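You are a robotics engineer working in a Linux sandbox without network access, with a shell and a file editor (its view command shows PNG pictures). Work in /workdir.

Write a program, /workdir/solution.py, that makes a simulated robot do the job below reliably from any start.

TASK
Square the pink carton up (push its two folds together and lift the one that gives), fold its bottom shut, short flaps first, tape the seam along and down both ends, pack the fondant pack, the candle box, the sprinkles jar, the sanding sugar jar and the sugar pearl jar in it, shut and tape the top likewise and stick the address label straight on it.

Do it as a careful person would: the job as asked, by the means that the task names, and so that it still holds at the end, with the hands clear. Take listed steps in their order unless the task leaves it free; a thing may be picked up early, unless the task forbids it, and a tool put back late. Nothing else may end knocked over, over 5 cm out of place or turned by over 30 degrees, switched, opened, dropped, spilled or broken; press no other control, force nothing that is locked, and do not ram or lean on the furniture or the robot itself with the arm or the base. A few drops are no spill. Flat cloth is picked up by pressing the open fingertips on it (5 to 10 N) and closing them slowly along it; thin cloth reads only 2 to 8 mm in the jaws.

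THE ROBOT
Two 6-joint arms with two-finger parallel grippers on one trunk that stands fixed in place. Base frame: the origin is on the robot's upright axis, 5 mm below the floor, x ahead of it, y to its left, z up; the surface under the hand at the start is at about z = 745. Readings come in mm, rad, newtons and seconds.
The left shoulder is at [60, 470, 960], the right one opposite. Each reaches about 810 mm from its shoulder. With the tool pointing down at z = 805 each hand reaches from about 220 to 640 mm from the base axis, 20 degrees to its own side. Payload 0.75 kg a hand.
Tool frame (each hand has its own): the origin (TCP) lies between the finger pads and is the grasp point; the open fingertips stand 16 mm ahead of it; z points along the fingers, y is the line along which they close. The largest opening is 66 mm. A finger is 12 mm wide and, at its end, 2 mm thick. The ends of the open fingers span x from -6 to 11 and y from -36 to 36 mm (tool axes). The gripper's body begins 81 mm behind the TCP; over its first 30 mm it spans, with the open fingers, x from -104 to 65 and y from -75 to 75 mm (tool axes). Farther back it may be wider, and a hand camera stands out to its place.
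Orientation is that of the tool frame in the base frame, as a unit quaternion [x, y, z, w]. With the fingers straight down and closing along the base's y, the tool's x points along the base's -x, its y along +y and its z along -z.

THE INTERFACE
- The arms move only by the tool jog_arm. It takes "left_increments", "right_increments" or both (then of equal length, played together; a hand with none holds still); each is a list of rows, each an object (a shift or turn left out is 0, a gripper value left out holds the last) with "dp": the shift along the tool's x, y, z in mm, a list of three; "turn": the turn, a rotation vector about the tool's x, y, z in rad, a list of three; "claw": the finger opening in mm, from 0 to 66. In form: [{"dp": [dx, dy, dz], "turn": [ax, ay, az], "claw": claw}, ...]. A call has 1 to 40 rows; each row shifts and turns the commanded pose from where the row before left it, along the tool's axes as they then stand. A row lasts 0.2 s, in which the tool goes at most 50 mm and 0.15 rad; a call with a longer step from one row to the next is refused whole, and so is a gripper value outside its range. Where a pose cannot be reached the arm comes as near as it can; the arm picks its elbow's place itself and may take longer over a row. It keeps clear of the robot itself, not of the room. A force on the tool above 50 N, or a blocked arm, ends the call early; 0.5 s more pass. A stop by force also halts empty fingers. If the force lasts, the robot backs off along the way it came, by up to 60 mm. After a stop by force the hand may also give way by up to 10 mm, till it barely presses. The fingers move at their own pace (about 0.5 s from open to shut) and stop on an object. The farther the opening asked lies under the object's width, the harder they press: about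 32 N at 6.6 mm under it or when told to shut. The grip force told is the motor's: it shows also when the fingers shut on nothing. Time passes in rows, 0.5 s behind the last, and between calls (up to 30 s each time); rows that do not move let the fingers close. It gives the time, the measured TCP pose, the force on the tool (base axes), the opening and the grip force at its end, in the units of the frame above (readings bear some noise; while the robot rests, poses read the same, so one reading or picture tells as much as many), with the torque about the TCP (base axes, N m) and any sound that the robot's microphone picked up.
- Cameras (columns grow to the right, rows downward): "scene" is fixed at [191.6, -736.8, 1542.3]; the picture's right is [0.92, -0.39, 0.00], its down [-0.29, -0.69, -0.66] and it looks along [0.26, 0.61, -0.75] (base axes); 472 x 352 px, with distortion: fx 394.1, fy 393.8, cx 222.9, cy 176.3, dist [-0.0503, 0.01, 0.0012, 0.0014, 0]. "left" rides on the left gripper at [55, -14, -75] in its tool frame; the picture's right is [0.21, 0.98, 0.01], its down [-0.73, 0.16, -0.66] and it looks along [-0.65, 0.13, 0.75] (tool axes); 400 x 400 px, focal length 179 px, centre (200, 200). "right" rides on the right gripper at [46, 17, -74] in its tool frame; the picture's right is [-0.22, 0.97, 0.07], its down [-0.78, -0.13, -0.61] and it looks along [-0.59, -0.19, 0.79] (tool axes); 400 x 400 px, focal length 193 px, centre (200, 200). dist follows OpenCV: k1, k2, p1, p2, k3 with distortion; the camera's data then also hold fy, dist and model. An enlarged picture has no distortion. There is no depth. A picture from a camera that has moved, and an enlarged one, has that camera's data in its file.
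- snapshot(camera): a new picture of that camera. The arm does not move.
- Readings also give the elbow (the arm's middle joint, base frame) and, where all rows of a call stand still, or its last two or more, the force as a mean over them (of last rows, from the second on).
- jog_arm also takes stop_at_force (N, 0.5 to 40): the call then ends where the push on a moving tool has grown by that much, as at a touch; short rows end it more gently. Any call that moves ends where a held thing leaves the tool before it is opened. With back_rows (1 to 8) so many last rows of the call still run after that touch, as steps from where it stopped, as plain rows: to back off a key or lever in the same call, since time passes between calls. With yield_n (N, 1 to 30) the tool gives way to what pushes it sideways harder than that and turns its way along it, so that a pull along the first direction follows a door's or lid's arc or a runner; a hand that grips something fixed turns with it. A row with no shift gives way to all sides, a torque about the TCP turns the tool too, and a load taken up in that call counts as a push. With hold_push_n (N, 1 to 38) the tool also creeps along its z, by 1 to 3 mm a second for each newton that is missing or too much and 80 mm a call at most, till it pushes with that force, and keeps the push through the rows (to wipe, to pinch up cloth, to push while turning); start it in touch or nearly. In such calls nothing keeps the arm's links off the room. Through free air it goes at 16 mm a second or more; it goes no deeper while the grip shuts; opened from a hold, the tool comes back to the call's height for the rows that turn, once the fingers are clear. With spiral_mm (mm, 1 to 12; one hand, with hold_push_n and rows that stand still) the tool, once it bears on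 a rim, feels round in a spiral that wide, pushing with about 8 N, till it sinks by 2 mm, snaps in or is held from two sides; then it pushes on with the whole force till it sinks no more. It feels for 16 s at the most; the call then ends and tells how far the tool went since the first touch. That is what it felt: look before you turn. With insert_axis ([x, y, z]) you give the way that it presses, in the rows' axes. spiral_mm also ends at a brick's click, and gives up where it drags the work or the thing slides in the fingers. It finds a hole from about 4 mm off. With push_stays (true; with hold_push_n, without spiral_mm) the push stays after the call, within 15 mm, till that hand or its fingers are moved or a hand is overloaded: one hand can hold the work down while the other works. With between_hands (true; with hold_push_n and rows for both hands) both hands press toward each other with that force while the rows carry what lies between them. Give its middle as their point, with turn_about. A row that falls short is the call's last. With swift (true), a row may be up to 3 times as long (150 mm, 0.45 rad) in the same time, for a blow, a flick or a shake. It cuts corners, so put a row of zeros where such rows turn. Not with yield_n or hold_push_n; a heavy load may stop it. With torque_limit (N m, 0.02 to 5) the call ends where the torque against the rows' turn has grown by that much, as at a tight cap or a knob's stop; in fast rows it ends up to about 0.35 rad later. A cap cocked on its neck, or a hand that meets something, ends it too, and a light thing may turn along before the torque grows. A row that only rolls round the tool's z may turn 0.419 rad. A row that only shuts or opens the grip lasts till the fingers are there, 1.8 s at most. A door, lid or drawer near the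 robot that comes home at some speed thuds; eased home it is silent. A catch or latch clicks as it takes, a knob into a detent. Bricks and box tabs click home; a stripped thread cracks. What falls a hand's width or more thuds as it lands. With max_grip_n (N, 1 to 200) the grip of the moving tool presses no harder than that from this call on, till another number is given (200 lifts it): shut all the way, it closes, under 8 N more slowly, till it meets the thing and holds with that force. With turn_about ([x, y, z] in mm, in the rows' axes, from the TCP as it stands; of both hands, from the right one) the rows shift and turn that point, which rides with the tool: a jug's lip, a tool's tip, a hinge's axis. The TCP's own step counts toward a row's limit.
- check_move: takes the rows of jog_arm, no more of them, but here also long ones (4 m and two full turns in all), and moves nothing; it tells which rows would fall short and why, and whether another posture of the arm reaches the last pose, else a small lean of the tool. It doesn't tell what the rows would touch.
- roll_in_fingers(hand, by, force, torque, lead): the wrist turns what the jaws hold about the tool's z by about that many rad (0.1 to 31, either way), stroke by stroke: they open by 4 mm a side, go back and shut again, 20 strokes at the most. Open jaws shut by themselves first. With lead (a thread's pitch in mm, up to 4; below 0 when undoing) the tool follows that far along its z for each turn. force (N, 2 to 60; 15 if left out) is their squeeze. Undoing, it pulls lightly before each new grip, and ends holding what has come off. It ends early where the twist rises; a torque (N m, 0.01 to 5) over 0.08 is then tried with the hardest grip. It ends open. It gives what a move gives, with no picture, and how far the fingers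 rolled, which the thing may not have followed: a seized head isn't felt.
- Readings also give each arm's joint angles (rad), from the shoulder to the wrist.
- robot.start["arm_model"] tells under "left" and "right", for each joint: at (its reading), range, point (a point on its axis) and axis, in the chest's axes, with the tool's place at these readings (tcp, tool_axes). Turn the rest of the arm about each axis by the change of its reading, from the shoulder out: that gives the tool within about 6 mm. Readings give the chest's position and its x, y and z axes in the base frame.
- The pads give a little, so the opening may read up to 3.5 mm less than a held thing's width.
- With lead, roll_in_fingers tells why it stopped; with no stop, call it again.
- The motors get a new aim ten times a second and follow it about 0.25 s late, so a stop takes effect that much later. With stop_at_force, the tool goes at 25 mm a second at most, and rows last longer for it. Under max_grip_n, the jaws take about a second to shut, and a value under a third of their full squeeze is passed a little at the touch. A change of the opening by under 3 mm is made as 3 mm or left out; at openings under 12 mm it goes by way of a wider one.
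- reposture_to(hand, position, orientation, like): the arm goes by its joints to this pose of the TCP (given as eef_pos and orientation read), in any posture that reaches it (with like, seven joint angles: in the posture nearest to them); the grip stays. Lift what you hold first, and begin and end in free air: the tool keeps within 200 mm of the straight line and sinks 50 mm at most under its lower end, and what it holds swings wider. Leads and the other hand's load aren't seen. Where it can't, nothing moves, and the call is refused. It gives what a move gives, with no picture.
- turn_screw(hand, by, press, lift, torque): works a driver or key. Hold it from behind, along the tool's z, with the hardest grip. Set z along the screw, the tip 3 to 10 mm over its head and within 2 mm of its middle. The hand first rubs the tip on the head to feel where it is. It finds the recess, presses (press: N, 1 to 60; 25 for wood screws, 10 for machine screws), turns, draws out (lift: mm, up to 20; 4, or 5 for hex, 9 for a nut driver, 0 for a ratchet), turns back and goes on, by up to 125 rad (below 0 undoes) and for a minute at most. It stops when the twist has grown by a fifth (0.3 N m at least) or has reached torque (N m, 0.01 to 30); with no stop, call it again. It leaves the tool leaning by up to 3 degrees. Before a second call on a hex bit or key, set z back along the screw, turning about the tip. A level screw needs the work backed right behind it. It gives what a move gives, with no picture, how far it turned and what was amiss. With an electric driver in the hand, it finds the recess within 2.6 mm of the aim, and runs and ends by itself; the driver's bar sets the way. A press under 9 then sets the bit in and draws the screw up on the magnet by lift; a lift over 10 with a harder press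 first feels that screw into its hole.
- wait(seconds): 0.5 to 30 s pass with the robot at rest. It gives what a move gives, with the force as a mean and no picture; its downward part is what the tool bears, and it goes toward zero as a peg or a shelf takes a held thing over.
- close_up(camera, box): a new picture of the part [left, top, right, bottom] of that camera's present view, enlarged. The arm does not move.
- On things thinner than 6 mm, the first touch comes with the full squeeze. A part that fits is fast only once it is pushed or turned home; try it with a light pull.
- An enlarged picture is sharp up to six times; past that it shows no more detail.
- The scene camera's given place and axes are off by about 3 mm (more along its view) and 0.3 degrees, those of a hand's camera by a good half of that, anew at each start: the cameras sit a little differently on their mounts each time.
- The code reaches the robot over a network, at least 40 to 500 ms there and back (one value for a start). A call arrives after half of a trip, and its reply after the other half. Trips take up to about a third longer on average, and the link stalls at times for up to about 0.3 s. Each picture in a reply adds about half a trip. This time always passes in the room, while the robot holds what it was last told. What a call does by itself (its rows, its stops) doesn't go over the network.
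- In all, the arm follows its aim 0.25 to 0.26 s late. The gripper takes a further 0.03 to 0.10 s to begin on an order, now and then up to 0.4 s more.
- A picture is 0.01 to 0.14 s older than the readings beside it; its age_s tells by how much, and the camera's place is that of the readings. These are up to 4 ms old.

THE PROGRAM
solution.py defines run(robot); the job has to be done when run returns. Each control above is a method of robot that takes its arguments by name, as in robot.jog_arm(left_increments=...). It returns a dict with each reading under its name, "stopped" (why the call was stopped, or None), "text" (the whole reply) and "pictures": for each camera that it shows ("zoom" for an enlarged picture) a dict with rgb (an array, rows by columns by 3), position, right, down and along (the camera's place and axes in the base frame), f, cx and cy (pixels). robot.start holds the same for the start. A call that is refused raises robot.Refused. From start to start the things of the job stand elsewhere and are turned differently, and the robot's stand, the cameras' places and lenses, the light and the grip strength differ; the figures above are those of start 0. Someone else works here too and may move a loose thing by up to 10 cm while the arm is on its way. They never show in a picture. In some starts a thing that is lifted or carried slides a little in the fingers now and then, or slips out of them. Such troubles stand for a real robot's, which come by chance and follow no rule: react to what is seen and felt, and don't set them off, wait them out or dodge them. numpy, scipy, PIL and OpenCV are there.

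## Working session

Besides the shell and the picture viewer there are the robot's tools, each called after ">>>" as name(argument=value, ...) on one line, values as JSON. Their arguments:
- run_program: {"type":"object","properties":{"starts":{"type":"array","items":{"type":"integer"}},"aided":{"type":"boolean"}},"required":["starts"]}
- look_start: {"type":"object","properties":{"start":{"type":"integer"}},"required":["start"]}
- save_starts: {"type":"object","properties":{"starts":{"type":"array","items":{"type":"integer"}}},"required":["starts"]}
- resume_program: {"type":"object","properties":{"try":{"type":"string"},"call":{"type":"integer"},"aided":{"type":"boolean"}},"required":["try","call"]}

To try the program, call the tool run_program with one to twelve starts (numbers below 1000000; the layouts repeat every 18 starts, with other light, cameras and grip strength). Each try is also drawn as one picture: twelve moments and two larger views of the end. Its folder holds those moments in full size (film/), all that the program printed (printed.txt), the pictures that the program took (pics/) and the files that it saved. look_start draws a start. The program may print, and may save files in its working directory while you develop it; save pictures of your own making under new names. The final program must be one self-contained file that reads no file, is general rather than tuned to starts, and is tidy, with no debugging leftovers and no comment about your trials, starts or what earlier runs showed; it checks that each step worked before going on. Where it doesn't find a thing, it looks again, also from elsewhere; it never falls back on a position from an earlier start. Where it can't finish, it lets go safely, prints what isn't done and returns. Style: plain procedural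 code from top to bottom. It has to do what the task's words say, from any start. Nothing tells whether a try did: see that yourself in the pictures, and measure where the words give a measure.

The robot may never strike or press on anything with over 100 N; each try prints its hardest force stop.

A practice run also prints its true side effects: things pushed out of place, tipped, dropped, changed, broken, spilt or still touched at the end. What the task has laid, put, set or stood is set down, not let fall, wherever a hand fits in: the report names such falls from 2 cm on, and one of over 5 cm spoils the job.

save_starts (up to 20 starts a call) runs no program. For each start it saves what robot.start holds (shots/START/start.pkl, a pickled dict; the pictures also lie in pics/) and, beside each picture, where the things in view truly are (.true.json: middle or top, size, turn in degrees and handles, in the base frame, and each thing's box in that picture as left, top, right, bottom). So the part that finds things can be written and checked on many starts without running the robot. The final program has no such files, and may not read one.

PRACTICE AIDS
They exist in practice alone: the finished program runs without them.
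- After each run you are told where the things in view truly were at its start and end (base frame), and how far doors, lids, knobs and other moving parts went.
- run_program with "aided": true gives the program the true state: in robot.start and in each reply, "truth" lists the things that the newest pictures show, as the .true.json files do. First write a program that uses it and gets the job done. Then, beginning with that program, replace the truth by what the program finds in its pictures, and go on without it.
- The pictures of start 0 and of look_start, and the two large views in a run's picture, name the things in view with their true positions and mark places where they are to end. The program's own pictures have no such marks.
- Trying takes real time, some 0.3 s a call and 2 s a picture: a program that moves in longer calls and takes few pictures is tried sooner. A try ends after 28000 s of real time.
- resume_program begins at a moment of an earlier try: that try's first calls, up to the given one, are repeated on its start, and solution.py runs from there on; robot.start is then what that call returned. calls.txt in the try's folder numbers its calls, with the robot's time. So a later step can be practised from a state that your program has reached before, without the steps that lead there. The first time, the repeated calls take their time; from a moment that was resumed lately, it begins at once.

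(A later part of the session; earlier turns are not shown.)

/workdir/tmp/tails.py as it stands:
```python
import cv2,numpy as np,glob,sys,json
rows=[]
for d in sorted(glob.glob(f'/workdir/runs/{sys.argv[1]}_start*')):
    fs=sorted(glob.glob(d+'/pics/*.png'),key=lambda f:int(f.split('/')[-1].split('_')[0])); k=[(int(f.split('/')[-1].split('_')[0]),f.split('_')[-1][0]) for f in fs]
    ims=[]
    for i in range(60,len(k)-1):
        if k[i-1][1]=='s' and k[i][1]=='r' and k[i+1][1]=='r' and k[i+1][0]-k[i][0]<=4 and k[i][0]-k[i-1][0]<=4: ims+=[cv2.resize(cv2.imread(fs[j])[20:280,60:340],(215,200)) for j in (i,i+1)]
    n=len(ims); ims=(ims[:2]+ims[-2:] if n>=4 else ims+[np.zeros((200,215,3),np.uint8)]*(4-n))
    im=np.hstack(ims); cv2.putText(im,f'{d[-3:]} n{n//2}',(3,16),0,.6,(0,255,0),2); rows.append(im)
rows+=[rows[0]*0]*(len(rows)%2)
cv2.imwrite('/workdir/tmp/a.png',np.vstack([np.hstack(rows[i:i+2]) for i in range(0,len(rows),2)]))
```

>>> run_program(starts=[227,228,229,230,232,233,234,235,236,237,238,239])

```text
start 227: the program ran to its end; ended at 1320 s after 746 calls; force stops 0; side effects: none; picture: runs/202_start227/film.png
truly, at the start (base frame, mm): pink carton middle [394.0, -224.0, 737.0], turned -74.0 degrees; fondant pack middle [418.0, 166.0, 751.0], turned -23.0 degrees; pink carton inside top [351.0, -237.0, 813.0], turned -74.0 degrees; candle box middle [319.0, -23.0, 747.0], turned -115.0 degrees; sprinkles jar middle [515.0, -63.0, 767.0], turned 27.0 degrees; sanding sugar jar middle [628.0, -69.0, 767.0], turned 148.0 degrees; sugar pearl jar middle [419.0, -7.0, 767.0], turned 147.0 degrees; address label middle [549.0, 86.0, 810.0], turned -110.0 degrees; pink carton left wall middle [384.0, -191.0, 743.0],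 turned to 2.0 degrees (shut 90.0, open 0.0); pink carton left bottom flap middle [302.0, -214.0, 743.0], turned to 0.0 degrees (shut 90.0, open 0.0); pink carton front bottom flap middle [308.0, -249.0, 737.0], turned to 0.0 degrees (shut 90.0, open 0.0); pink carton left top flap middle [466.0, -167.0, 743.0], turned to 0.0 degrees (shut 90.0, open 0.0); pink carton front top flap middle [479.0, -200.0, 737.0], turned to 0.0 degrees (shut 90.0, open 0.0); pink carton back wall middle [435.0, -369.0, 746.0], turned to 178.0 degrees (shut 90.0, open 0.0); pink carton back bottom flap middle [350.0, -393.0, 746.0], turned to 0.0 degrees (shut 90.0, open 0.0); pink carton back top flap middle [520.0, -344.0, 746.0], turned to 0.0 degrees (shut 90.0, open 0.0)
truly, at the end (base frame, mm): pink carton middle [401.0, -250.0, 787.0], turned 163.0 degrees; address label middle [435.0, -160.0, 840.0], turned -106.0 degrees; pink carton front top flap middle [412.0, -213.0, 838.0], turned to 90.2 degrees (shut 90.0, open 0.0); pink carton right top flap middle [353.0, -155.0, 834.0], turned to 90.0 degrees (shut 90.0, open 0.0); pink carton back top flap middle [434.0, -139.0, 838.0], turned to 90.3 degrees (shut 90.0, open 0.0); pink carton right wall middle [316.0, -143.0, 787.0], turned to 89.6 degrees (shut 90.0, open 0.0); pink carton back wall middle [446.0, -103.0, 787.0], turned to 90.4 degrees (shut 90.0, open 0.0); label feeder middle [574.0, 78.0, 772.0], turned -110.0 degrees; pink carton left top flap middle [494.0, -198.0, 834.0], turned to 90.0 degrees (shut 90.0, open 0.0); pink carton left wall middle [530.0, -209.0, 787.0], turned to 89.6 degrees (shut 90.0, open 0.0); blue tape gun middle [465.0, -631.0, 764.0], turned -23.0 degrees
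truly, parts that move: pink carton left wall turns from 90 (shut) to 0 (open) degrees: 2 at the start, 2 to 135 on the way, 89.6 at the end; pink carton left bottom flap turns from 90 (shut) to 0 (open) degrees: 0 at the start, -2.4 to 107.5 on the way, 89.7 at the end; pink carton front bottom flap turns from 90 (shut) to 0 (open) degrees: 0 at the start, -1.4 to 90.4 on the way, 90 at the end; pink carton left top flap turns from 90 (shut) to 0 (open) degrees: 0 at the start, -92.8 to 110.6 on the way, 90 at the end; pink carton front top flap turns from 90 (shut) to 0 (open) degrees: 0 at the start, -100.6 to 90.3 on the way, 90.2 at the end; pink carton back wall turns from 90 (shut) to 0 (open) degrees: 178 at the start, 45 to 178 on the way, 90.4 at the end; pink carton back bottom flap turns from 90 (shut) to 0 (open) degrees: 0 at the start, 0 to 90.4 on the way, 90 at the end; pink carton back top flap turns from 90 (shut) to 0 (open) degrees: 0 at the start, -107.5 to 90.3 on the way, 90.3 at the end

start 228: the program ran to its end; ended at 1361 s after 751 calls; force stops 0; side effects: none; picture: runs/202_start228/film.png
truly, at the start (base frame, mm): pink carton middle [407.0, -214.0, 744.0], turned 12.0 degrees; fondant pack middle [287.0, 55.0, 759.0], turned -98.0 degrees; pink carton inside top [417.0, -257.0, 821.0], turned 12.0 degrees; candle box middle [417.0, 138.0, 754.0], turned 78.0 degrees; sprinkles jar middle [345.0, 232.0, 776.0], turned -41.0 degrees; sanding sugar jar middle [465.0, 9.0, 776.0], turned -91.0 degrees; sugar pearl jar middle [488.0, 251.0, 776.0], turned 85.0 degrees; address label middle [573.0, 36.0, 817.0], turned -93.0 degrees; pink carton left top flap middle [356.0, -138.0, 750.0], turned to 0.0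 degrees (shut 90.0, open 0.0); pink carton front top flap middle [389.0, -127.0, 744.0], turned to 0.0 degrees (shut 90.0, open 0.0); pink carton left wall middle [373.0, -221.0, 750.0], turned to 2.0 degrees (shut 90.0, open 0.0); pink carton left bottom flap middle [391.0, -304.0, 750.0], turned to 0.0 degrees (shut 90.0, open 0.0); pink carton front bottom flap middle [426.0, -301.0, 744.0], turned to 0.0 degrees (shut 90.0, open 0.0); label feeder middle [599.0, 35.0, 780.0], turned -93.0 degrees; pink carton back top flap middle [536.0, -96.0, 753.0], turned to 0.0 degrees (shut 90.0, open 0.0); pink carton back wall middle [554.0, -183.0, 753.0], turned to 178.0 degrees (shut 90.0, open 0.0)
truly, at the end (base frame, mm): pink carton middle [389.0, -244.0, 794.0], turned 164.0 degrees; address label middle [417.0, -169.0, 847.0], turned -108.0 degrees; pink carton front top flap middle [399.0, -207.0, 845.0], turned to 90.2 degrees (shut 90.0, open 0.0); pink carton right top flap middle [340.0, -150.0, 841.0], turned to 90.0 degrees (shut 90.0, open 0.0); pink carton back top flap middle [423.0, -134.0, 845.0], turned to 90.3 degrees (shut 90.0, open 0.0); pink carton back wall middle [434.0, -97.0, 794.0], turned to 89.2 degrees (shut 90.0, open 0.0); pink carton right wall middle [304.0, -139.0, 794.0], turned to 90.8 degrees (shut 90.0, open 0.0); pink carton left top flap middle [482.0, -191.0, 841.0], turned to 90.0 degrees (shut 90.0, open 0.0); label feeder middle [598.0, 35.0, 780.0], turned -93.0 degrees; pink carton left wall middle [519.0, -202.0, 794.0], turned to 90.8 degrees (shut 90.0, open 0.0)
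truly, parts that move: pink carton left top flap turns from 90 (shut) to 0 (open) degrees: 0 at the start, -94.3 to 107.6 on the way, 90 at the end; pink carton front top flap turns from 90 (shut) to 0 (open) degrees: 0 at the start, -99.9 to 90.3 on the way, 90.2 at the end; pink carton left wall turns from 90 (shut) to 0 (open) degrees: 2 at the start, 2 to 135 on the way, 90.8 at the end; pink carton left bottom flap turns from 90 (shut) to 0 (open) degrees: 0 at the start, -0.5 to 106.2 on the way, 89.7 at the end; pink carton front bottom flap turns from 90 (shut) to 0 (open) degrees: 0 at the start, -1.1 to 90.3 on the way, 90 at the end; pink carton back top flap turns from 90 (shut) to 0 (open) degrees: 0 at the start, -105.8 to 90.3 on the way, 90.3 at the end; pink carton back wall turns from 90 (shut) to 0 (open) degrees: 178 at the start, 45 to 178 on the way, 89.2 at the end; pink carton back bottom flap turns from 90 (shut) to 0 (open) degrees: 0 at the start, -1.5 to 90.3 on the way, 90 at the end

start 229: the program ran to its end; ended at 1400 s after 692 calls; force stops 0; side effects: none; picture: runs/202_start229/film.png
truly, at the start (base frame, mm): pink carton middle [523.0, -225.0, 737.0], turned -85.0 degrees; fondant pack middle [323.0, 158.0, 751.0], turned 14.0 degrees; pink carton inside top [478.0, -229.0, 813.0], turned -85.0 degrees; candle box middle [331.0, -73.0, 748.0], turned 103.0 degrees; sprinkles jar middle [430.0, -16.0, 772.0], turned -144.0 degrees; sanding sugar jar middle [472.0, 183.0, 772.0], turned 99.0 degrees; sugar pearl jar middle [385.0, 69.0, 772.0], turned -135.0 degrees; address label middle [540.0, 48.0, 810.0], turned -82.0 degrees; pink carton left bottom flap middle [435.0, -197.0, 743.0],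 turned to 0.0 degrees (shut 90.0, open 0.0); label feeder middle [566.0, 52.0, 772.0], turned -82.0 degrees; pink carton front bottom flap middle [434.0, -232.0, 737.0], turned to 0.0 degrees (shut 90.0, open 0.0); pink carton left wall middle [520.0, -190.0, 743.0], turned to 2.0 degrees (shut 90.0, open 0.0); pink carton back bottom flap middle [446.0, -382.0, 746.0], turned to 0.0 degrees (shut 90.0, open 0.0); pink carton back wall middle [535.0, -375.0, 746.0], turned to 178.0 degrees (shut 90.0, open 0.0); pink carton left top flap middle [604.0, -183.0, 743.0], turned to 0.0 degrees (shut 90.0, open 0.0); pink carton front top flap middle [611.0, -218.0, 737.0], turned to 0.0 degrees (shut 90.0, open 0.0)
truly, at the end (base frame, mm): pink carton middle [405.0, -242.0, 787.0], turned 162.0 degrees; address label middle [437.0, -169.0, 840.0], turned -109.0 degrees; pink carton front top flap middle [416.0, -206.0, 838.0], turned to 90.2 degrees (shut 90.0, open 0.0); pink carton right top flap middle [361.0, -149.0, 834.0], turned to 90.0 degrees (shut 90.0, open 0.0); pink carton back top flap middle [447.0, -135.0, 838.0], turned to 90.3 degrees (shut 90.0, open 0.0); pink carton back wall middle [459.0, -98.0, 787.0], turned to 87.7 degrees (shut 90.0, open 0.0); label feeder middle [566.0, 52.0, 772.0], turned -82.0 degrees; pink carton right wall middle [325.0, -135.0, 787.0], turned to 92.3 degrees (shut 90.0, open 0.0); pink carton left top flap middle [502.0, -192.0, 834.0], turned to 90.0 degrees (shut 90.0, open 0.0); pink carton left wall middle [538.0, -205.0, 787.0], turned to 92.3 degrees (shut 90.0, open 0.0)
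truly, parts that move: pink carton left bottom flap turns from 90 (shut) to 0 (open) degrees: 0 at the start, 0 to 107.1 on the way, 89.7 at the end; pink carton front bottom flap turns from 90 (shut) to 0 (open) degrees: 0 at the start, -1.4 to 90.3 on the way, 90 at the end; pink carton left wall turns from 90 (shut) to 0 (open) degrees: 2 at the start, 2 to 135 on the way, 92.3 at the end; pink carton back bottom flap turns from 90 (shut) to 0 (open) degrees: 0 at the start, -0.6 to 90.4 on the way, 90 at the end; pink carton back wall turns from 90 (shut) to 0 (open) degrees: 178 at the start, 45 to 178 on the way, 87.7 at the end; pink carton left top flap turns from 90 (shut) to 0 (open) degrees: 0 at the start, -93.4 to 103.4 on the way, 90 at the end; pink carton front top flap turns from 90 (shut) to 0 (open) degrees: 0 at the start, -99.9 to 90.3 on the way, 90.2 at the end; pink carton back top flap turns from 90 (shut) to 0 (open) degrees: 0 at the start, -109.4 to 90.3 on the way, 90.3 at the end

start 230: the program ran to its end; ended at 1447 s after 730 calls; force stops 0; side effects: none; picture: runs/202_start230/film.png
truly, at the start (base frame, mm): fondant pack middle [280.0, 221.0, 746.0], turned -92.0 degrees; pink carton inside top [429.0, -98.0, 809.0], turned -79.0 degrees; candle box middle [330.0, 50.0, 742.0], turned -164.0 degrees; sprinkles jar middle [558.0, 78.0, 764.0], turned 86.0 degrees; sanding sugar jar middle [363.0, 173.0, 764.0], turned -157.0 degrees; sugar pearl jar middle [389.0, 277.0, 764.0], turned -97.0 degrees; address label middle [533.0, 176.0, 806.0], turned -83.0 degrees; pink carton left bottom flap middle [383.0, -71.0, 739.0], turned to 0.0 degrees (shut 90.0, open 0.0); pink carton front bottom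 flap middle [385.0, -106.0, 732.0], turned to 0.0 degrees (shut 90.0, open 0.0); pink carton left wall middle [466.0, -55.0, 739.0], turned to 2.0 degrees (shut 90.0, open 0.0); pink carton back bottom flap middle [413.0, -254.0, 742.0], turned to 0.0 degrees (shut 90.0, open 0.0); pink carton left top flap middle [550.0, -40.0, 739.0], turned to 0.0 degrees (shut 90.0, open 0.0); label feeder middle [558.0, 179.0, 768.0], turned -83.0 degrees; pink carton back wall middle [500.0, -237.0, 742.0], turned to 178.0 degrees (shut 90.0, open 0.0); pink carton front top flap middle [560.0, -74.0, 732.0], turned to 0.0 degrees (shut 90.0, open 0.0)
truly, at the end (base frame, mm): pink carton middle [394.0, -244.0, 783.0], turned 164.0 degrees; address label middle [424.0, -161.0, 836.0], turned -106.0 degrees; pink carton front top flap middle [404.0, -207.0, 834.0], turned to 90.2 degrees (shut 90.0, open 0.0); pink carton right top flap middle [347.0, -152.0, 830.0], turned to 90.0 degrees (shut 90.0, open 0.0); pink carton back top flap middle [432.0, -135.0, 834.0], turned to 90.3 degrees (shut 90.0, open 0.0); label feeder middle [558.0, 179.0, 768.0], turned -83.0 degrees; pink carton back wall middle [443.0, -98.0, 783.0], turned to 87.7 degrees (shut 90.0, open 0.0); pink carton right wall middle [311.0, -139.0, 783.0], turned to 92.3 degrees (shut 90.0, open 0.0); pink carton left top flap middle [489.0, -190.0, 830.0], turned to 90.0 degrees (shut 90.0, open 0.0); pink carton left wall middle [526.0, -202.0, 783.0], turned to 92.3 degrees (shut 90.0, open 0.0); blue tape gun middle [525.0, -525.0, 760.0], turned 9.0 degrees
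truly, parts that move: pink carton left bottom flap turns from 90 (shut) to 0 (open) degrees: 0 at the start, -0.4 to 106.3 on the way, 89.7 at the end; pink carton front bottom flap turns from 90 (shut) to 0 (open) degrees: 0 at the start, -0.9 to 90.3 on the way, 90 at the end; pink carton left wall turns from 90 (shut) to 0 (open) degrees: 2 at the start, 2 to 135 on the way, 92.3 at the end; pink carton back bottom flap turns from 90 (shut) to 0 (open) degrees: 0 at the start, -4.3 to 90.3 on the way, 90 at the end; pink carton left top flap turns from 90 (shut) to 0 (open) degrees: 0 at the start, -92.9 to 108.1 on the way, 90 at the end; pink carton back wall turns from 90 (shut) to 0 (open) degrees: 178 at the start, 45 to 178 on the way, 87.7 at the end; pink carton front top flap turns from 90 (shut) to 0 (open) degrees: 0 at the start, -100.2 to 90.3 on the way, 90.2 at the end; pink carton back top flap turns from 90 (shut) to 0 (open) degrees: 0 at the start, -111 to 90.3 on the way, 90.3 at the end

start 232: the program ran to its end; ended at 1225 s after 689 calls; force stops 0; side effects: none; picture: runs/202_start232/film.png
truly, at the start (base frame, mm): pink carton middle [411.0, -195.0, 749.0], turned -95.0 degrees; fondant pack middle [431.0, 40.0, 764.0], turned -167.0 degrees; pink carton inside top [367.0, -191.0, 826.0], turned -95.0 degrees; candle box middle [553.0, 25.0, 759.0], turned 20.0 degrees; sprinkles jar middle [324.0, 0.0, 781.0], turned 46.0 degrees; sanding sugar jar middle [340.0, 153.0, 781.0], turned -125.0 degrees; sugar pearl jar middle [424.0, 273.0, 781.0], turned -120.0 degrees; address label middle [548.0, 162.0, 822.0], turned -95.0 degrees; pink carton left bottom flap middle [330.0, -152.0, 755.0], turned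 to 0.0 degrees (shut 90.0, open 0.0); pink carton front bottom flap middle [323.0, -187.0, 749.0], turned to 0.0 degrees (shut 90.0, open 0.0); pink carton left wall middle [414.0, -160.0, 755.0], turned to 2.0 degrees (shut 90.0, open 0.0); pink carton back bottom flap middle [309.0, -336.0, 758.0], turned to 0.0 degrees (shut 90.0, open 0.0); label feeder middle [574.0, 160.0, 785.0], turned -95.0 degrees; pink carton left top flap middle [499.0, -167.0, 755.0], turned to 0.0 degrees (shut 90.0, open 0.0); pink carton back wall middle [398.0, -344.0, 758.0], turned to 178.0 degrees (shut 90.0, open 0.0); pink carton front top flap middle [500.0, -203.0, 749.0], turned to 0.0 degrees (shut 90.0, open 0.0)
truly, at the end (base frame, mm): pink carton middle [393.0, -238.0, 799.0], turned 166.0 degrees; address label middle [429.0, -151.0, 852.0], turned -103.0 degrees; pink carton front top flap middle [403.0, -201.0, 850.0], turned to 90.2 degrees (shut 90.0, open 0.0); pink carton right top flap middle [343.0, -148.0, 846.0], turned to 90.0 degrees (shut 90.0, open 0.0); pink carton back top flap middle [428.0, -128.0, 850.0], turned to 90.3 degrees (shut 90.0, open 0.0); pink carton back wall middle [437.0, -91.0, 799.0], turned to 87.7 degrees (shut 90.0, open 0.0); pink carton right wall middle [307.0, -137.0, 799.0], turned to 92.3 degrees (shut 90.0, open 0.0); label feeder middle [574.0, 160.0, 785.0], turned -95.0 degrees; pink carton left top flap middle [487.0, -181.0, 846.0], turned to 90.0 degrees (shut 90.0, open 0.0); pink carton left wall middle [524.0, -192.0, 799.0], turned to 92.3 degrees (shut 90.0, open 0.0)
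truly, parts that move: pink carton left bottom flap turns from 90 (shut) to 0 (open) degrees: 0 at the start, -1.1 to 104.2 on the way, 89.7 at the end; pink carton front bottom flap turns from 90 (shut) to 0 (open) degrees: 0 at the start, -1.4 to 90.3 on the way, 90 at the end; pink carton left wall turns from 90 (shut) to 0 (open) degrees: 2 at the start, 2 to 135 on the way, 92.3 at the end; pink carton back bottom flap turns from 90 (shut) to 0 (open) degrees: 0 at the start, 0 to 90.3 on the way, 90 at the end; pink carton left top flap turns from 90 (shut) to 0 (open) degrees: 0 at the start, -95.3 to 108.3 on the way, 90 at the end; pink carton back wall turns from 90 (shut) to 0 (open) degrees: 178 at the start, 45 to 178 on the way, 87.7 at the end; pink carton front top flap turns from 90 (shut) to 0 (open) degrees: 0 at the start, -98.8 to 90.3 on the way, 90.2 at the end; pink carton right wall turns from 90 (shut) to 0 (open) degrees: 2 at the start, 2 to 92.3 on the way, 92.3 at the end

start 233: the program ran to its end; ended at 1229 s after 688 calls; force stops 0; side effects: none; picture: runs/202_start233/film.png
truly, at the start (base frame, mm): pink carton middle [375.0, -167.0, 735.0], turned -69.0 degrees; fondant pack middle [277.0, 55.0, 749.0], turned -88.0 degrees; pink carton inside top [333.0, -182.0, 812.0], turned -69.0 degrees; candle box middle [285.0, 232.0, 746.0], turned 36.0 degrees; sprinkles jar middle [388.0, 296.0, 767.0], turned -170.0 degrees; sanding sugar jar middle [401.0, 43.0, 767.0], turned 103.0 degrees; sugar pearl jar middle [505.0, 5.0, 767.0], turned -114.0 degrees; address label middle [545.0, 165.0, 808.0], turned -98.0 degrees; pink carton left bottom flap middle [283.0, -164.0, 742.0], turned to 0.0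 degrees (shut 90.0, open 0.0); pink carton left wall middle [363.0, -134.0, 742.0], turned to 2.0 degrees (shut 90.0, open 0.0); pink carton front bottom flap middle [292.0, -198.0, 735.0], turned to 0.0 degrees (shut 90.0, open 0.0); label feeder middle [570.0, 161.0, 771.0], turned -98.0 degrees; pink carton left top flap middle [442.0, -104.0, 742.0], turned to 0.0 degrees (shut 90.0, open 0.0); pink carton front top flap middle [458.0, -135.0, 735.0], turned to 0.0 degrees (shut 90.0, open 0.0); pink carton back bottom flap middle [345.0, -338.0, 744.0], turned to 0.0 degrees (shut 90.0, open 0.0); pink carton back wall middle [428.0, -307.0, 744.0], turned to 178.0 degrees (shut 90.0, open 0.0)
truly, at the end (base frame, mm): pink carton middle [391.0, -220.0, 786.0], turned 166.0 degrees; address label middle [418.0, -148.0, 838.0], turned -104.0 degrees; pink carton front top flap middle [400.0, -183.0, 836.0], turned to 90.3 degrees (shut 90.0, open 0.0); pink carton back top flap middle [425.0, -109.0, 836.0], turned to 90.3 degrees (shut 90.0, open 0.0); pink carton right top flap middle [341.0, -129.0, 832.0], turned to 89.9 degrees (shut 90.0, open 0.0); pink carton back wall middle [435.0, -72.0, 786.0], turned to 87.7 degrees (shut 90.0, open 0.0); pink carton right wall middle [305.0, -118.0, 786.0], turned to 92.3 degrees (shut 90.0, open 0.0); label feeder middle [570.0, 161.0, 771.0], turned -98.0 degrees; pink carton left top flap middle [485.0, -163.0, 832.0], turned to 89.9 degrees (shut 90.0, open 0.0); blue tape gun middle [465.0, -563.0, 762.0], turned -26.0 degrees; pink carton left wall middle [521.0, -174.0, 786.0], turned to 92.3 degrees (shut 90.0, open 0.0)
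truly, parts that move: pink carton left bottom flap turns from 90 (shut) to 0 (open) degrees: 0 at the start, -0.5 to 104.4 on the way, 89.7 at the end; pink carton left wall turns from 90 (shut) to 0 (open) degrees: 2 at the start, 2 to 135 on the way, 92.3 at the end; pink carton front bottom flap turns from 90 (shut) to 0 (open) degrees: 0 at the start, -1.2 to 90.3 on the way, 90 at the end; pink carton left top flap turns from 90 (shut) to 0 (open) degrees: 0 at the start, -93.2 to 108.3 on the way, 89.9 at the end; pink carton front top flap turns from 90 (shut) to 0 (open) degrees: 0 at the start, -102 to 90.3 on the way, 90.3 at the end; pink carton back bottom flap turns from 90 (shut) to 0 (open) degrees: 0 at the start, -2.4 to 90.3 on the way, 90 at the end; pink carton back wall turns from 90 (shut) to 0 (open) degrees: 178 at the start, 45 to 178 on the way, 87.7 at the end; pink carton right bottom flap turns from 90 (shut) to 0 (open) degrees: -0 at the start, -0 to 155.1 on the way, 89.7 at the end

start 234: the program ran to its end; ended at 1147 s after 687 calls; force stops 0; side effects: none; picture: runs/202_start234/film.png
truly, at the start (base frame, mm): fondant pack middle [335.0, 125.0, 762.0], turned 91.0 degrees; pink carton inside top [444.0, -167.0, 823.0], turned -100.0 degrees; candle box middle [331.0, 8.0, 757.0], turned -79.0 degrees; sprinkles jar middle [350.0, 213.0, 781.0], turned 161.0 degrees; sanding sugar jar middle [493.0, 210.0, 781.0], turned -149.0 degrees; sugar pearl jar middle [492.0, -29.0, 781.0], turned 38.0 degrees; address label middle [577.0, 89.0, 820.0], turned -91.0 degrees; pink carton left bottom flap middle [411.0, -125.0, 753.0], turned to 0.0 degrees (shut 90.0, open 0.0); pink carton front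 bottom flap middle [401.0, -159.0, 747.0], turned to 0.0 degrees (shut 90.0, open 0.0); pink carton left wall middle [494.0, -140.0, 753.0], turned to 2.0 degrees (shut 90.0, open 0.0); pink carton back bottom flap middle [374.0, -307.0, 756.0], turned to 0.0 degrees (shut 90.0, open 0.0); pink carton back wall middle [462.0, -322.0, 756.0], turned to 178.0 degrees (shut 90.0, open 0.0); pink carton left top flap middle [578.0, -155.0, 753.0], turned to 0.0 degrees (shut 90.0, open 0.0); pink carton front top flap middle [575.0, -190.0, 747.0], turned to 0.0 degrees (shut 90.0, open 0.0); pink carton back top flap middle [549.0, -338.0, 756.0], turned to 0.0 degrees (shut 90.0, open 0.0); label feeder middle [603.0, 88.0, 782.0], turned -91.0 degrees
truly, at the end (base frame, mm): pink carton middle [411.0, -239.0, 797.0], turned 165.0 degrees; address label middle [443.0, -145.0, 850.0], turned -105.0 degrees; pink carton front top flap middle [421.0, -202.0, 848.0], turned to 90.2 degrees (shut 90.0, open 0.0); pink carton right top flap middle [359.0, -144.0, 844.0], turned to 90.0 degrees (shut 90.0, open 0.0); pink carton back top flap middle [439.0, -127.0, 848.0], turned to 90.3 degrees (shut 90.0, open 0.0); pink carton back wall middle [449.0, -90.0, 797.0], turned to 91.4 degrees (shut 90.0, open 0.0); pink carton right wall middle [322.0, -135.0, 797.0], turned to 88.6 degrees (shut 90.0, open 0.0); pink carton left top flap middle [501.0, -185.0, 844.0], turned to 90.0 degrees (shut 90.0, open 0.0); label feeder middle [603.0, 88.0, 782.0], turned -92.0 degrees; pink carton left wall middle [538.0, -194.0, 797.0], turned to 88.6 degrees (shut 90.0, open 0.0); blue tape gun middle [490.0, -594.0, 774.0], turned 44.0 degrees
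truly, parts that move: pink carton left bottom flap turns from 90 (shut) to 0 (open) degrees: 0 at the start, -0.1 to 108.7 on the way, 89.7 at the end; pink carton front bottom flap turns from 90 (shut) to 0 (open) degrees: 0 at the start, -0.9 to 90.4 on the way, 90 at the end; pink carton left wall turns from 90 (shut) to 0 (open) degrees: 2 at the start, 2 to 135 on the way, 88.6 at the end; pink carton back bottom flap turns from 90 (shut) to 0 (open) degrees: 0 at the start, -5.2 to 90.3 on the way, 90 at the end; pink carton back wall turns from 90 (shut) to 0 (open) degrees: 178 at the start, 45 to 178 on the way, 91.4 at the end; pink carton left top flap turns from 90 (shut) to 0 (open) degrees: 0 at the start, -92.2 to 105.1 on the way, 90 at the end; pink carton front top flap turns from 90 (shut) to 0 (open) degrees: 0 at the start, -99.5 to 90.3 on the way, 90.2 at the end; pink carton back top flap turns from 90 (shut) to 0 (open) degrees: 0 at the start, -111.1 to 90.3 on the way, 90.3 at the end

start 235: the program ran to its end; ended at 1749 s after 1042 calls; force stops 0; side effects: none; picture: runs/202_start235/film.png
truly, at the start (base frame, mm): pink carton middle [431.0, -185.0, 736.0], turned -88.0 degrees; fondant pack middle [353.0, 140.0, 750.0], turned -71.0 degrees; pink carton inside top [387.0, -186.0, 812.0], turned -88.0 degrees; candle box middle [511.0, 8.0, 747.0], turned 154.0 degrees; sprinkles jar middle [305.0, -38.0, 768.0], turned 50.0 degrees; sanding sugar jar middle [304.0, 281.0, 768.0], turned -28.0 degrees; sugar pearl jar middle [390.0, 57.0, 768.0], turned 79.0 degrees; address label middle [454.0, 171.0, 809.0], turned -67.0 degrees; label feeder middle [478.0, 181.0, 771.0], turned -67.0 degrees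; pink carton left bottom flap middle [345.0, -153.0, 742.0], turned to 0.0 degrees (shut 90.0, open 0.0); pink carton front bottom flap middle [343.0, -188.0, 736.0], turned to 0.0 degrees (shut 90.0, open 0.0); pink carton left wall middle [430.0, -150.0, 742.0], turned to 2.0 degrees (shut 90.0, open 0.0); pink carton back bottom flap middle [348.0, -338.0, 745.0], turned to 0.0 degrees (shut 90.0, open 0.0); pink carton left top flap middle [515.0, -146.0, 742.0], turned to 0.0 degrees (shut 90.0, open 0.0); pink carton front top flap middle [520.0, -181.0, 736.0], turned to 0.0 degrees (shut 90.0, open 0.0); pink carton back wall middle [437.0, -335.0, 745.0], turned to 178.0 degrees (shut 90.0, open 0.0)
truly, at the end (base frame, mm): pink carton middle [396.0, -255.0, 786.0], turned 161.0 degrees; address label middle [429.0, -171.0, 839.0], turned -108.0 degrees; label feeder middle [478.0, 181.0, 771.0], turned -67.0 degrees; pink carton front top flap middle [408.0, -218.0, 837.0], turned to 90.2 degrees (shut 90.0, open 0.0); pink carton right top flap middle [351.0, -158.0, 833.0], turned to 90.0 degrees (shut 90.0, open 0.0); pink carton back top flap middle [433.0, -145.0, 837.0], turned to 90.3 degrees (shut 90.0, open 0.0); pink carton right wall middle [315.0, -146.0, 786.0], turned to 90.0 degrees (shut 90.0, open 0.0); pink carton back wall middle [445.0, -109.0, 786.0], turned to 90.0 degrees (shut 90.0, open 0.0); pink carton left top flap middle [491.0, -205.0, 833.0], turned to 90.0 degrees (shut 90.0, open 0.0); pink carton left wall middle [527.0, -217.0, 786.0], turned to 90.0 degrees (shut 90.0, open 0.0)
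truly, parts that move: pink carton left bottom flap turns from 90 (shut) to 0 (open) degrees: 0 at the start, -1.7 to 107.2 on the way, 89.7 at the end; pink carton front bottom flap turns from 90 (shut) to 0 (open) degrees: 0 at the start, -1.3 to 90.3 on the way, 90 at the end; pink carton left wall turns from 90 (shut) to 0 (open) degrees: 2 at the start, 2 to 135 on the way, 90 at the end; pink carton back bottom flap turns from 90 (shut) to 0 (open) degrees: 0 at the start, 0 to 90.3 on the way, 90 at the end; pink carton left top flap turns from 90 (shut) to 0 (open) degrees: 0 at the start, -92.6 to 107.2 on the way, 90 at the end; pink carton front top flap turns from 90 (shut) to 0 (open) degrees: 0 at the start, -100.8 to 90.3 on the way, 90.2 at the end; pink carton back wall turns from 90 (shut) to 0 (open) degrees: 178 at the start, 45 to 178 on the way, 90 at the end; pink carton right bottom flap turns from 90 (shut) to 0 (open) degrees: -0 at the start, -0 to 154.4 on the way, 89.7 at the end

start 236: the program ran to its end; ended at 1126 s after 658 calls; force stops 0; side effects: none; picture: runs/202_start236/film.png
truly, at the start (base frame, mm): pink carton middle [353.0, -135.0, 741.0], turned -96.0 degrees; fondant pack middle [385.0, 251.0, 756.0], turned -107.0 degrees; pink carton inside top [309.0, -130.0, 818.0], turned -96.0 degrees; candle box middle [335.0, 92.0, 752.0], turned -175.0 degrees; sprinkles jar middle [455.0, 344.0, 773.0], turned 17.0 degrees; sanding sugar jar middle [473.0, 227.0, 773.0], turned 97.0 degrees; sugar pearl jar middle [448.0, 120.0, 773.0], turned -7.0 degrees; address label middle [573.0, 160.0, 815.0], turned -107.0 degrees; pink carton left bottom flap middle [272.0, -91.0, 748.0], turned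 to 0.0 degrees (shut 90.0, open 0.0); pink carton front bottom flap middle [265.0, -126.0, 741.0], turned to 0.0 degrees (shut 90.0, open 0.0); pink carton left wall middle [357.0, -100.0, 748.0], turned to 2.0 degrees (shut 90.0, open 0.0); pink carton left top flap middle [441.0, -108.0, 748.0], turned to 0.0 degrees (shut 90.0, open 0.0); pink carton back bottom flap middle [250.0, -275.0, 751.0], turned to 0.0 degrees (shut 90.0, open 0.0); pink carton front top flap middle [442.0, -144.0, 741.0], turned to 0.0 degrees (shut 90.0, open 0.0); label feeder middle [598.0, 152.0, 777.0], turned -107.0 degrees; pink carton back wall middle [339.0, -284.0, 751.0], turned to 178.0 degrees (shut 90.0, open 0.0)
truly, at the end (base frame, mm): pink carton middle [389.0, -243.0, 792.0], turned 166.0 degrees; address label middle [425.0, -150.0, 845.0], turned -103.0 degrees; pink carton front top flap middle [398.0, -206.0, 843.0], turned to 90.2 degrees (shut 90.0, open 0.0); pink carton right top flap middle [338.0, -152.0, 839.0], turned to 90.0 degrees (shut 90.0, open 0.0); pink carton back top flap middle [422.0, -132.0, 843.0], turned to 90.3 degrees (shut 90.0, open 0.0); pink carton back wall middle [431.0, -95.0, 792.0], turned to 88.0 degrees (shut 90.0, open 0.0); pink carton right wall middle [302.0, -142.0, 792.0], turned to 92.0 degrees (shut 90.0, open 0.0); pink carton left top flap middle [482.0, -185.0, 839.0], turned to 90.0 degrees (shut 90.0, open 0.0); label feeder middle [598.0, 152.0, 777.0], turned -107.0 degrees; blue tape gun middle [467.0, -520.0, 769.0], turned -43.0 degrees; pink carton left wall middle [519.0, -195.0, 792.0], turned to 92.0 degrees (shut 90.0, open 0.0)
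truly, parts that move: pink carton left bottom flap turns from 90 (shut) to 0 (open) degrees: 0 at the start, -0.4 to 104.5 on the way, 89.7 at the end; pink carton front bottom flap turns from 90 (shut) to 0 (open) degrees: 0 at the start, -1.4 to 90.3 on the way, 90 at the end; pink carton left wall turns from 90 (shut) to 0 (open) degrees: 2 at the start, 2 to 135 on the way, 92 at the end; pink carton left top flap turns from 90 (shut) to 0 (open) degrees: 0 at the start, -94.9 to 107.8 on the way, 90 at the end; pink carton back bottom flap turns from 90 (shut) to 0 (open) degrees: 0 at the start, -3.5 to 90.3 on the way, 90 at the end; pink carton front top flap turns from 90 (shut) to 0 (open) degrees: 0 at the start, -101 to 90.3 on the way, 90.2 at the end; pink carton back wall turns from 90 (shut) to 0 (open) degrees: 178 at the start, 45 to 178 on the way, 88 at the end; pink carton back top flap turns from 90 (shut) to 0 (open) degrees: 0 at the start, -109.7 to 90.3 on the way, 90.3 at the end

start 237: the program ran to its end; ended at 1273 s after 756 calls; force stops 0; side effects: none; picture: runs/202_start237/film.png
truly, at the start (base frame, mm): fondant pack middle [299.0, 43.0, 752.0], turned 70.0 degrees; pink carton inside top [348.0, -196.0, 814.0], turned -60.0 degrees; candle box middle [336.0, 198.0, 748.0], turned -94.0 degrees; sprinkles jar middle [394.0, 181.0, 772.0], turned 176.0 degrees; sanding sugar jar middle [403.0, 18.0, 772.0], turned 20.0 degrees; sugar pearl jar middle [532.0, -29.0, 772.0], turned 3.0 degrees; address label middle [538.0, 110.0, 811.0], turned -71.0 degrees; label feeder middle [562.0, 119.0, 773.0], turned -71.0 degrees; pink carton left bottom flap middle [296.0, -186.0, 744.0], turned to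 0.0 degrees (shut 90.0, open 0.0); pink carton front bottom flap middle [310.0, -218.0, 737.0], turned to 0.0 degrees (shut 90.0, open 0.0); pink carton left wall middle [369.0, -143.0, 744.0], turned to 2.0 degrees (shut 90.0, open 0.0); pink carton left top flap middle [443.0, -101.0, 744.0], turned to 0.0 degrees (shut 90.0, open 0.0); pink carton back bottom flap middle [385.0, -348.0, 747.0], turned to 0.0 degrees (shut 90.0, open 0.0); pink carton back wall middle [462.0, -304.0, 747.0], turned to 178.0 degrees (shut 90.0, open 0.0); pink carton right bottom flap middle [406.0, -377.0, 740.0], turned to -0.0 degrees (shut 90.0, open 0.0); pink carton front top flap middle [464.0, -129.0, 737.0], turned to 0.0 degrees (shut 90.0, open 0.0)
truly, at the end (base frame, mm): pink carton middle [397.0, -247.0, 788.0], turned 165.0 degrees; address label middle [425.0, -172.0, 841.0], turned -106.0 degrees; pink carton front top flap middle [406.0, -210.0, 839.0], turned to 90.2 degrees (shut 90.0, open 0.0); pink carton right top flap middle [348.0, -157.0, 835.0], turned to 90.0 degrees (shut 90.0, open 0.0); pink carton back top flap middle [432.0, -137.0, 839.0], turned to 90.3 degrees (shut 90.0, open 0.0); label feeder middle [562.0, 119.0, 773.0], turned -71.0 degrees; pink carton back wall middle [442.0, -100.0, 788.0], turned to 87.6 degrees (shut 90.0, open 0.0); pink carton right wall middle [311.0, -145.0, 788.0], turned to 92.4 degrees (shut 90.0, open 0.0); pink carton left top flap middle [491.0, -191.0, 835.0], turned to 90.0 degrees (shut 90.0, open 0.0); pink carton left wall middle [527.0, -202.0, 788.0], turned to 92.4 degrees (shut 90.0, open 0.0); blue tape gun middle [491.0, -593.0, 765.0], turned 52.0 degrees
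truly, parts that move: pink carton left bottom flap turns from 90 (shut) to 0 (open) degrees: 0 at the start, -0.3 to 105.3 on the way, 89.7 at the end; pink carton front bottom flap turns from 90 (shut) to 0 (open) degrees: 0 at the start, -1.4 to 90.3 on the way, 90 at the end; pink carton left wall turns from 90 (shut) to 0 (open) degrees: 2 at the start, 2 to 135 on the way, 92.4 at the end; pink carton left top flap turns from 90 (shut) to 0 (open) degrees: 0 at the start, -92.2 to 104.7 on the way, 90 at the end; pink carton back bottom flap turns from 90 (shut) to 0 (open) degrees: 0 at the start, -0.8 to 90.3 on the way, 90 at the end; pink carton back wall turns from 90 (shut) to 0 (open) degrees: 178 at the start, 45 to 178 on the way, 87.6 at the end; pink carton right bottom flap turns from 90 (shut) to 0 (open) degrees: -0 at the start, -0 to 154.5 on the way, 89.7 at the end; pink carton front top flap turns from 90 (shut) to 0 (open) degrees: 0 at the start, -100.8 to 90.3 on the way, 90.2 at the end

start 238: the program ran to its end; ended at 1186 s after 731 calls; force stops 0; side effects: none; picture: runs/202_start238/film.png
truly, at the start (base frame, mm): pink carton middle [414.0, -182.0, 746.0], turned -79.0 degrees; fondant pack middle [299.0, 8.0, 760.0], turned -133.0 degrees; pink carton inside top [370.0, -191.0, 822.0], turned -79.0 degrees; candle box middle [408.0, 293.0, 756.0], turned 60.0 degrees; sprinkles jar middle [382.0, 165.0, 778.0], turned 32.0 degrees; sanding sugar jar middle [376.0, 80.0, 778.0], turned 94.0 degrees; sugar pearl jar middle [280.0, 188.0, 778.0], turned -14.0 degrees; address label middle [525.0, 90.0, 819.0], turned -105.0 degrees; label feeder middle [551.0, 83.0, 781.0], turned -105.0 degrees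; pink carton left bottom flap middle [324.0, -164.0, 752.0], turned to 0.0 degrees (shut 90.0, open 0.0); pink carton front bottom flap middle [327.0, -199.0, 746.0], turned to 0.0 degrees (shut 90.0, open 0.0); pink carton left wall middle [407.0, -148.0, 752.0], turned to 2.0 degrees (shut 90.0, open 0.0); pink carton back bottom flap middle [356.0, -346.0, 755.0], turned to 0.0 degrees (shut 90.0, open 0.0); pink carton left top flap middle [490.0, -131.0, 752.0], turned to 0.0 degrees (shut 90.0, open 0.0); pink carton front top flap middle [501.0, -165.0, 746.0], turned to 0.0 degrees (shut 90.0, open 0.0); pink carton back wall middle [443.0, -329.0, 755.0], turned to 178.0 degrees (shut 90.0, open 0.0)
truly, at the end (base frame, mm): pink carton middle [401.0, -251.0, 796.0], turned 161.0 degrees; address label middle [431.0, -166.0, 849.0], turned -108.0 degrees; pink carton front top flap middle [414.0, -215.0, 847.0], turned to 90.2 degrees (shut 90.0, open 0.0); pink carton right top flap middle [356.0, -154.0, 843.0], turned to 90.0 degrees (shut 90.0, open 0.0); label feeder middle [550.0, 84.0, 781.0], turned -106.0 degrees; pink carton back top flap middle [438.0, -142.0, 847.0], turned to 90.3 degrees (shut 90.0, open 0.0); pink carton right wall middle [320.0, -142.0, 796.0], turned to 89.8 degrees (shut 90.0, open 0.0); pink carton back wall middle [451.0, -106.0, 796.0], turned to 90.2 degrees (shut 90.0, open 0.0); pink carton left top flap middle [496.0, -202.0, 843.0], turned to 90.0 degrees (shut 90.0, open 0.0); blue tape gun middle [488.0, -514.0, 773.0], turned 28.0 degrees; pink carton left wall middle [532.0, -214.0, 796.0], turned to 89.8 degrees (shut 90.0, open 0.0)
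truly, parts that move: pink carton left bottom flap turns from 90 (shut) to 0 (open) degrees: 0 at the start, -1.8 to 106.5 on the way, 89.7 at the end; pink carton front bottom flap turns from 90 (shut) to 0 (open) degrees: 0 at the start, -1.5 to 90.3 on the way, 90 at the end; pink carton left wall turns from 90 (shut) to 0 (open) degrees: 2 at the start, 2 to 135 on the way, 89.8 at the end; pink carton back bottom flap turns from 90 (shut) to 0 (open) degrees: 0 at the start, -0.7 to 90.3 on the way, 90 at the end; pink carton left top flap turns from 90 (shut) to 0 (open) degrees: 0 at the start, -95.4 to 107.6 on the way, 90 at the end; pink carton front top flap turns from 90 (shut) to 0 (open) degrees: 0 at the start, -102.8 to 90.3 on the way, 90.2 at the end; pink carton back wall turns from 90 (shut) to 0 (open) degrees: 178 at the start, 45 to 178 on the way, 90.2 at the end; pink carton right bottom flap turns from 90 (shut) to 0 (open) degrees: -0 at the start, -0 to 159.6 on the way, 89.7 at the end

start 239: the program ran to its end; ended at 1221 s after 762 calls; force stops 0; side effects: none; picture: runs/202_start239/film.png
truly, at the start (base frame, mm): fondant pack middle [351.0, 80.0, 756.0], turned 67.0 degrees; pink carton inside top [488.0, -233.0, 820.0], turned -129.0 degrees; candle box middle [327.0, -70.0, 753.0], turned -95.0 degrees; sprinkles jar middle [473.0, -67.0, 778.0], turned -144.0 degrees; sanding sugar jar middle [361.0, 177.0, 778.0], turned -167.0 degrees; sugar pearl jar middle [435.0, 39.0, 778.0], turned 125.0 degrees; address label middle [580.0, -49.0, 817.0], turned -101.0 degrees; pink carton back bottom flap middle [359.0, -322.0, 752.0], turned to 0.0 degrees (shut 90.0, open 0.0); pink carton right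 bottom flap middle [340.0, -352.0, 746.0], turned to -0.0 degrees (shut 90.0, open 0.0); pink carton front bottom flap middle [454.0, -205.0, 743.0], turned to 0.0 degrees (shut 90.0, open 0.0); pink carton back wall middle [428.0, -378.0, 752.0], turned to 178.0 degrees (shut 90.0, open 0.0); pink carton left bottom flap middle [479.0, -180.0, 750.0], turned to 0.0 degrees (shut 90.0, open 0.0); pink carton right wall middle [406.0, -405.0, 746.0], turned to 2.0 degrees (shut 90.0, open 0.0); pink carton left wall middle [545.0, -234.0, 750.0], turned to 2.0 degrees (shut 90.0, open 0.0); label feeder middle [606.0, -54.0, 779.0], turned -101.0 degrees; pink carton back top flap middle [498.0, -434.0, 752.0], turned to 0.0 degrees (shut 90.0, open 0.0)
truly, at the end (base frame, mm): pink carton middle [394.0, -243.0, 794.0], turned 164.0 degrees; address label middle [424.0, -170.0, 846.0], turned -105.0 degrees; pink carton front top flap middle [404.0, -207.0, 844.0], turned to 90.3 degrees (shut 90.0, open 0.0); pink carton right top flap middle [347.0, -152.0, 841.0], turned to 90.0 degrees (shut 90.0, open 0.0); pink carton back top flap middle [432.0, -134.0, 844.0], turned to 90.3 degrees (shut 90.0, open 0.0); pink carton back wall middle [442.0, -98.0, 794.0], turned to 87.7 degrees (shut 90.0, open 0.0); pink carton right wall middle [310.0, -140.0, 794.0], turned to 92.3 degrees (shut 90.0, open 0.0); pink carton left top flap middle [489.0, -189.0, 841.0], turned to 90.0 degrees (shut 90.0, open 0.0); pink carton left wall middle [525.0, -201.0, 794.0], turned to 92.3 degrees (shut 90.0, open 0.0); label feeder middle [606.0, -54.0, 779.0], turned -101.0 degrees; blue tape gun middle [464.0, -621.0, 771.0], turned -24.0 degrees
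truly, parts that move: pink carton back bottom flap turns from 90 (shut) to 0 (open) degrees: 0 at the start, 0 to 90.3 on the way, 90 at the end; pink carton right bottom flap turns from 90 (shut) to 0 (open) degrees: -0 at the start, -0 to 159.1 on the way, 89.7 at the end; pink carton front bottom flap turns from 90 (shut) to 0 (open) degrees: 0 at the start, -1.4 to 90.3 on the way, 90 at the end; pink carton back wall turns from 90 (shut) to 0 (open) degrees: 178 at the start, 45 to 178 on the way, 87.7 at the end; pink carton left bottom flap turns from 90 (shut) to 0 (open) degrees: 0 at the start, -0.7 to 106 on the way, 89.7 at the end; pink carton right wall turns from 90 (shut) to 0 (open) degrees: 2 at the start, 2 to 135 on the way, 92.3 at the end; pink carton left wall turns from 90 (shut) to 0 (open) degrees: 2 at the start, 2 to 135 on the way, 92.3 at the end; pink carton back top flap turns from 90 (shut) to 0 (open) degrees: 0 at the start, -108.9 to 90.3 on the way, 90.3 at the end
```

```bash
cd /workdir && cp tmp/sol191.py solution.py; grep -E "RETRY|END|left the tool|thud" runs/202_*/log.txt | cut -c10-200; grep -c "^tape" runs/202_*/log.txt | cut -c15- | tr '\n' ' '
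```

```text
start227/log.txt:  [165] stopped in row 8 (right hand): the held thing left the tool; the commanded pose is now the measured one
start227/log.txt:RETRY behind the edge
start227/log.txt:  [727] stopped in row 12 (left hand): the held thing left the tool; the commanded pose is now the measured one
start227/log.txt:END ok
start228/log.txt:  [556] stopped in row 3 (right hand): the held thing left the tool; the commanded pose is now the measured one
start228/log.txt:END ok
start229/log.txt:END ok
start230/log.txt:  [426] stopped in row 3 (right hand): the held thing left the tool; the commanded pose is now the measured one
start230/log.txt:END ok
start232/log.txt:END ok
start233/log.txt:END ok
start234/log.txt:END ok
start235/log.txt:  [226] stopped in row 8 (right hand): the held thing left the tool; the commanded pose is now the measured one
start235/log.txt:END ok
start236/log.txt:END ok
start237/log.txt:END ok
start238/log.txt:END ok
start239/log.txt:END ok
227/log.txt:3 228/log.txt:2 229/log.txt:2 230/log.txt:2 232/log.txt:2 233/log.txt:2 234/log.txt:2 235/log.txt:5 236/log.txt:2 237/log.txt:2 238/log.txt:2 239/log.txt:2 
```

```bash
cd /workdir && cp tmp/sol202.py solution.py; for s in 227 235; do grep -E "^tape|wall|MARK (btape|ttape)" runs/202_start$s/log.txt | cut -c1-80; done; grep -h "label at" runs/202_*/log.txt | cut -c10-28 | tr '\n' ';'; python3 tmp/tails.py 202
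```

```text
[248] wall 1 #################.........
[250] wall -1 ..........................
tape [1.0, 1.0, 0.83, 0.0]
[328] wall 1 #################.........
[330] wall -1 ###############...........
tape [1.0, 1.0, 1.0, 1.0]
MARK btape call 331 t 584.5 21:03:38
[714] wall 1 ##########################
[716] wall -1 ##########################
tape [1.0, 1.0, 1.0, 1.0]
MARK ttape call 717 t 1257.7 21:15:36
[314] wall 1 ################..........
[316] wall -1 ..........................
tape [1.0, 1.0, 1.0, 0.0]
[394] wall 1 ################..........
[396] wall -1 ..........................
tape [1.0, 1.0, 1.0, 0.0]
[490] wall 1 ################..........
[492] wall -1 ##############............
tape [1.0, 1.0, 1.0, 1.0]
MARK btape call 494 t 817.4 21:07:20
[919] wall 1 ##########################
[921] wall -1 ...........###############
tape [1.0, 1.0, 0.83, 0.0]
[1011] wall 1 ##########################
[1013] wall -1 ##########################
tape [1.0, 1.0, 1.0, 1.0]
MARK ttape call 1015 t 1691.4 21:23:12
[113.  75.] 1.10170;[ 75. 113.] -2.3215;[ 75. 113.] -0.9240;[ 74. 112.] 0.0;[113.  75.] 1.16913;[ 75. 113.] -0.7073;[113.  74.] 0.72522;[ 75. 113.] 0.0;[114.  75.] 1.27303;[ 75. 113.] -2.0095;[ 74. 112.] 0.0;[113.  75.] 1.04162;
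```

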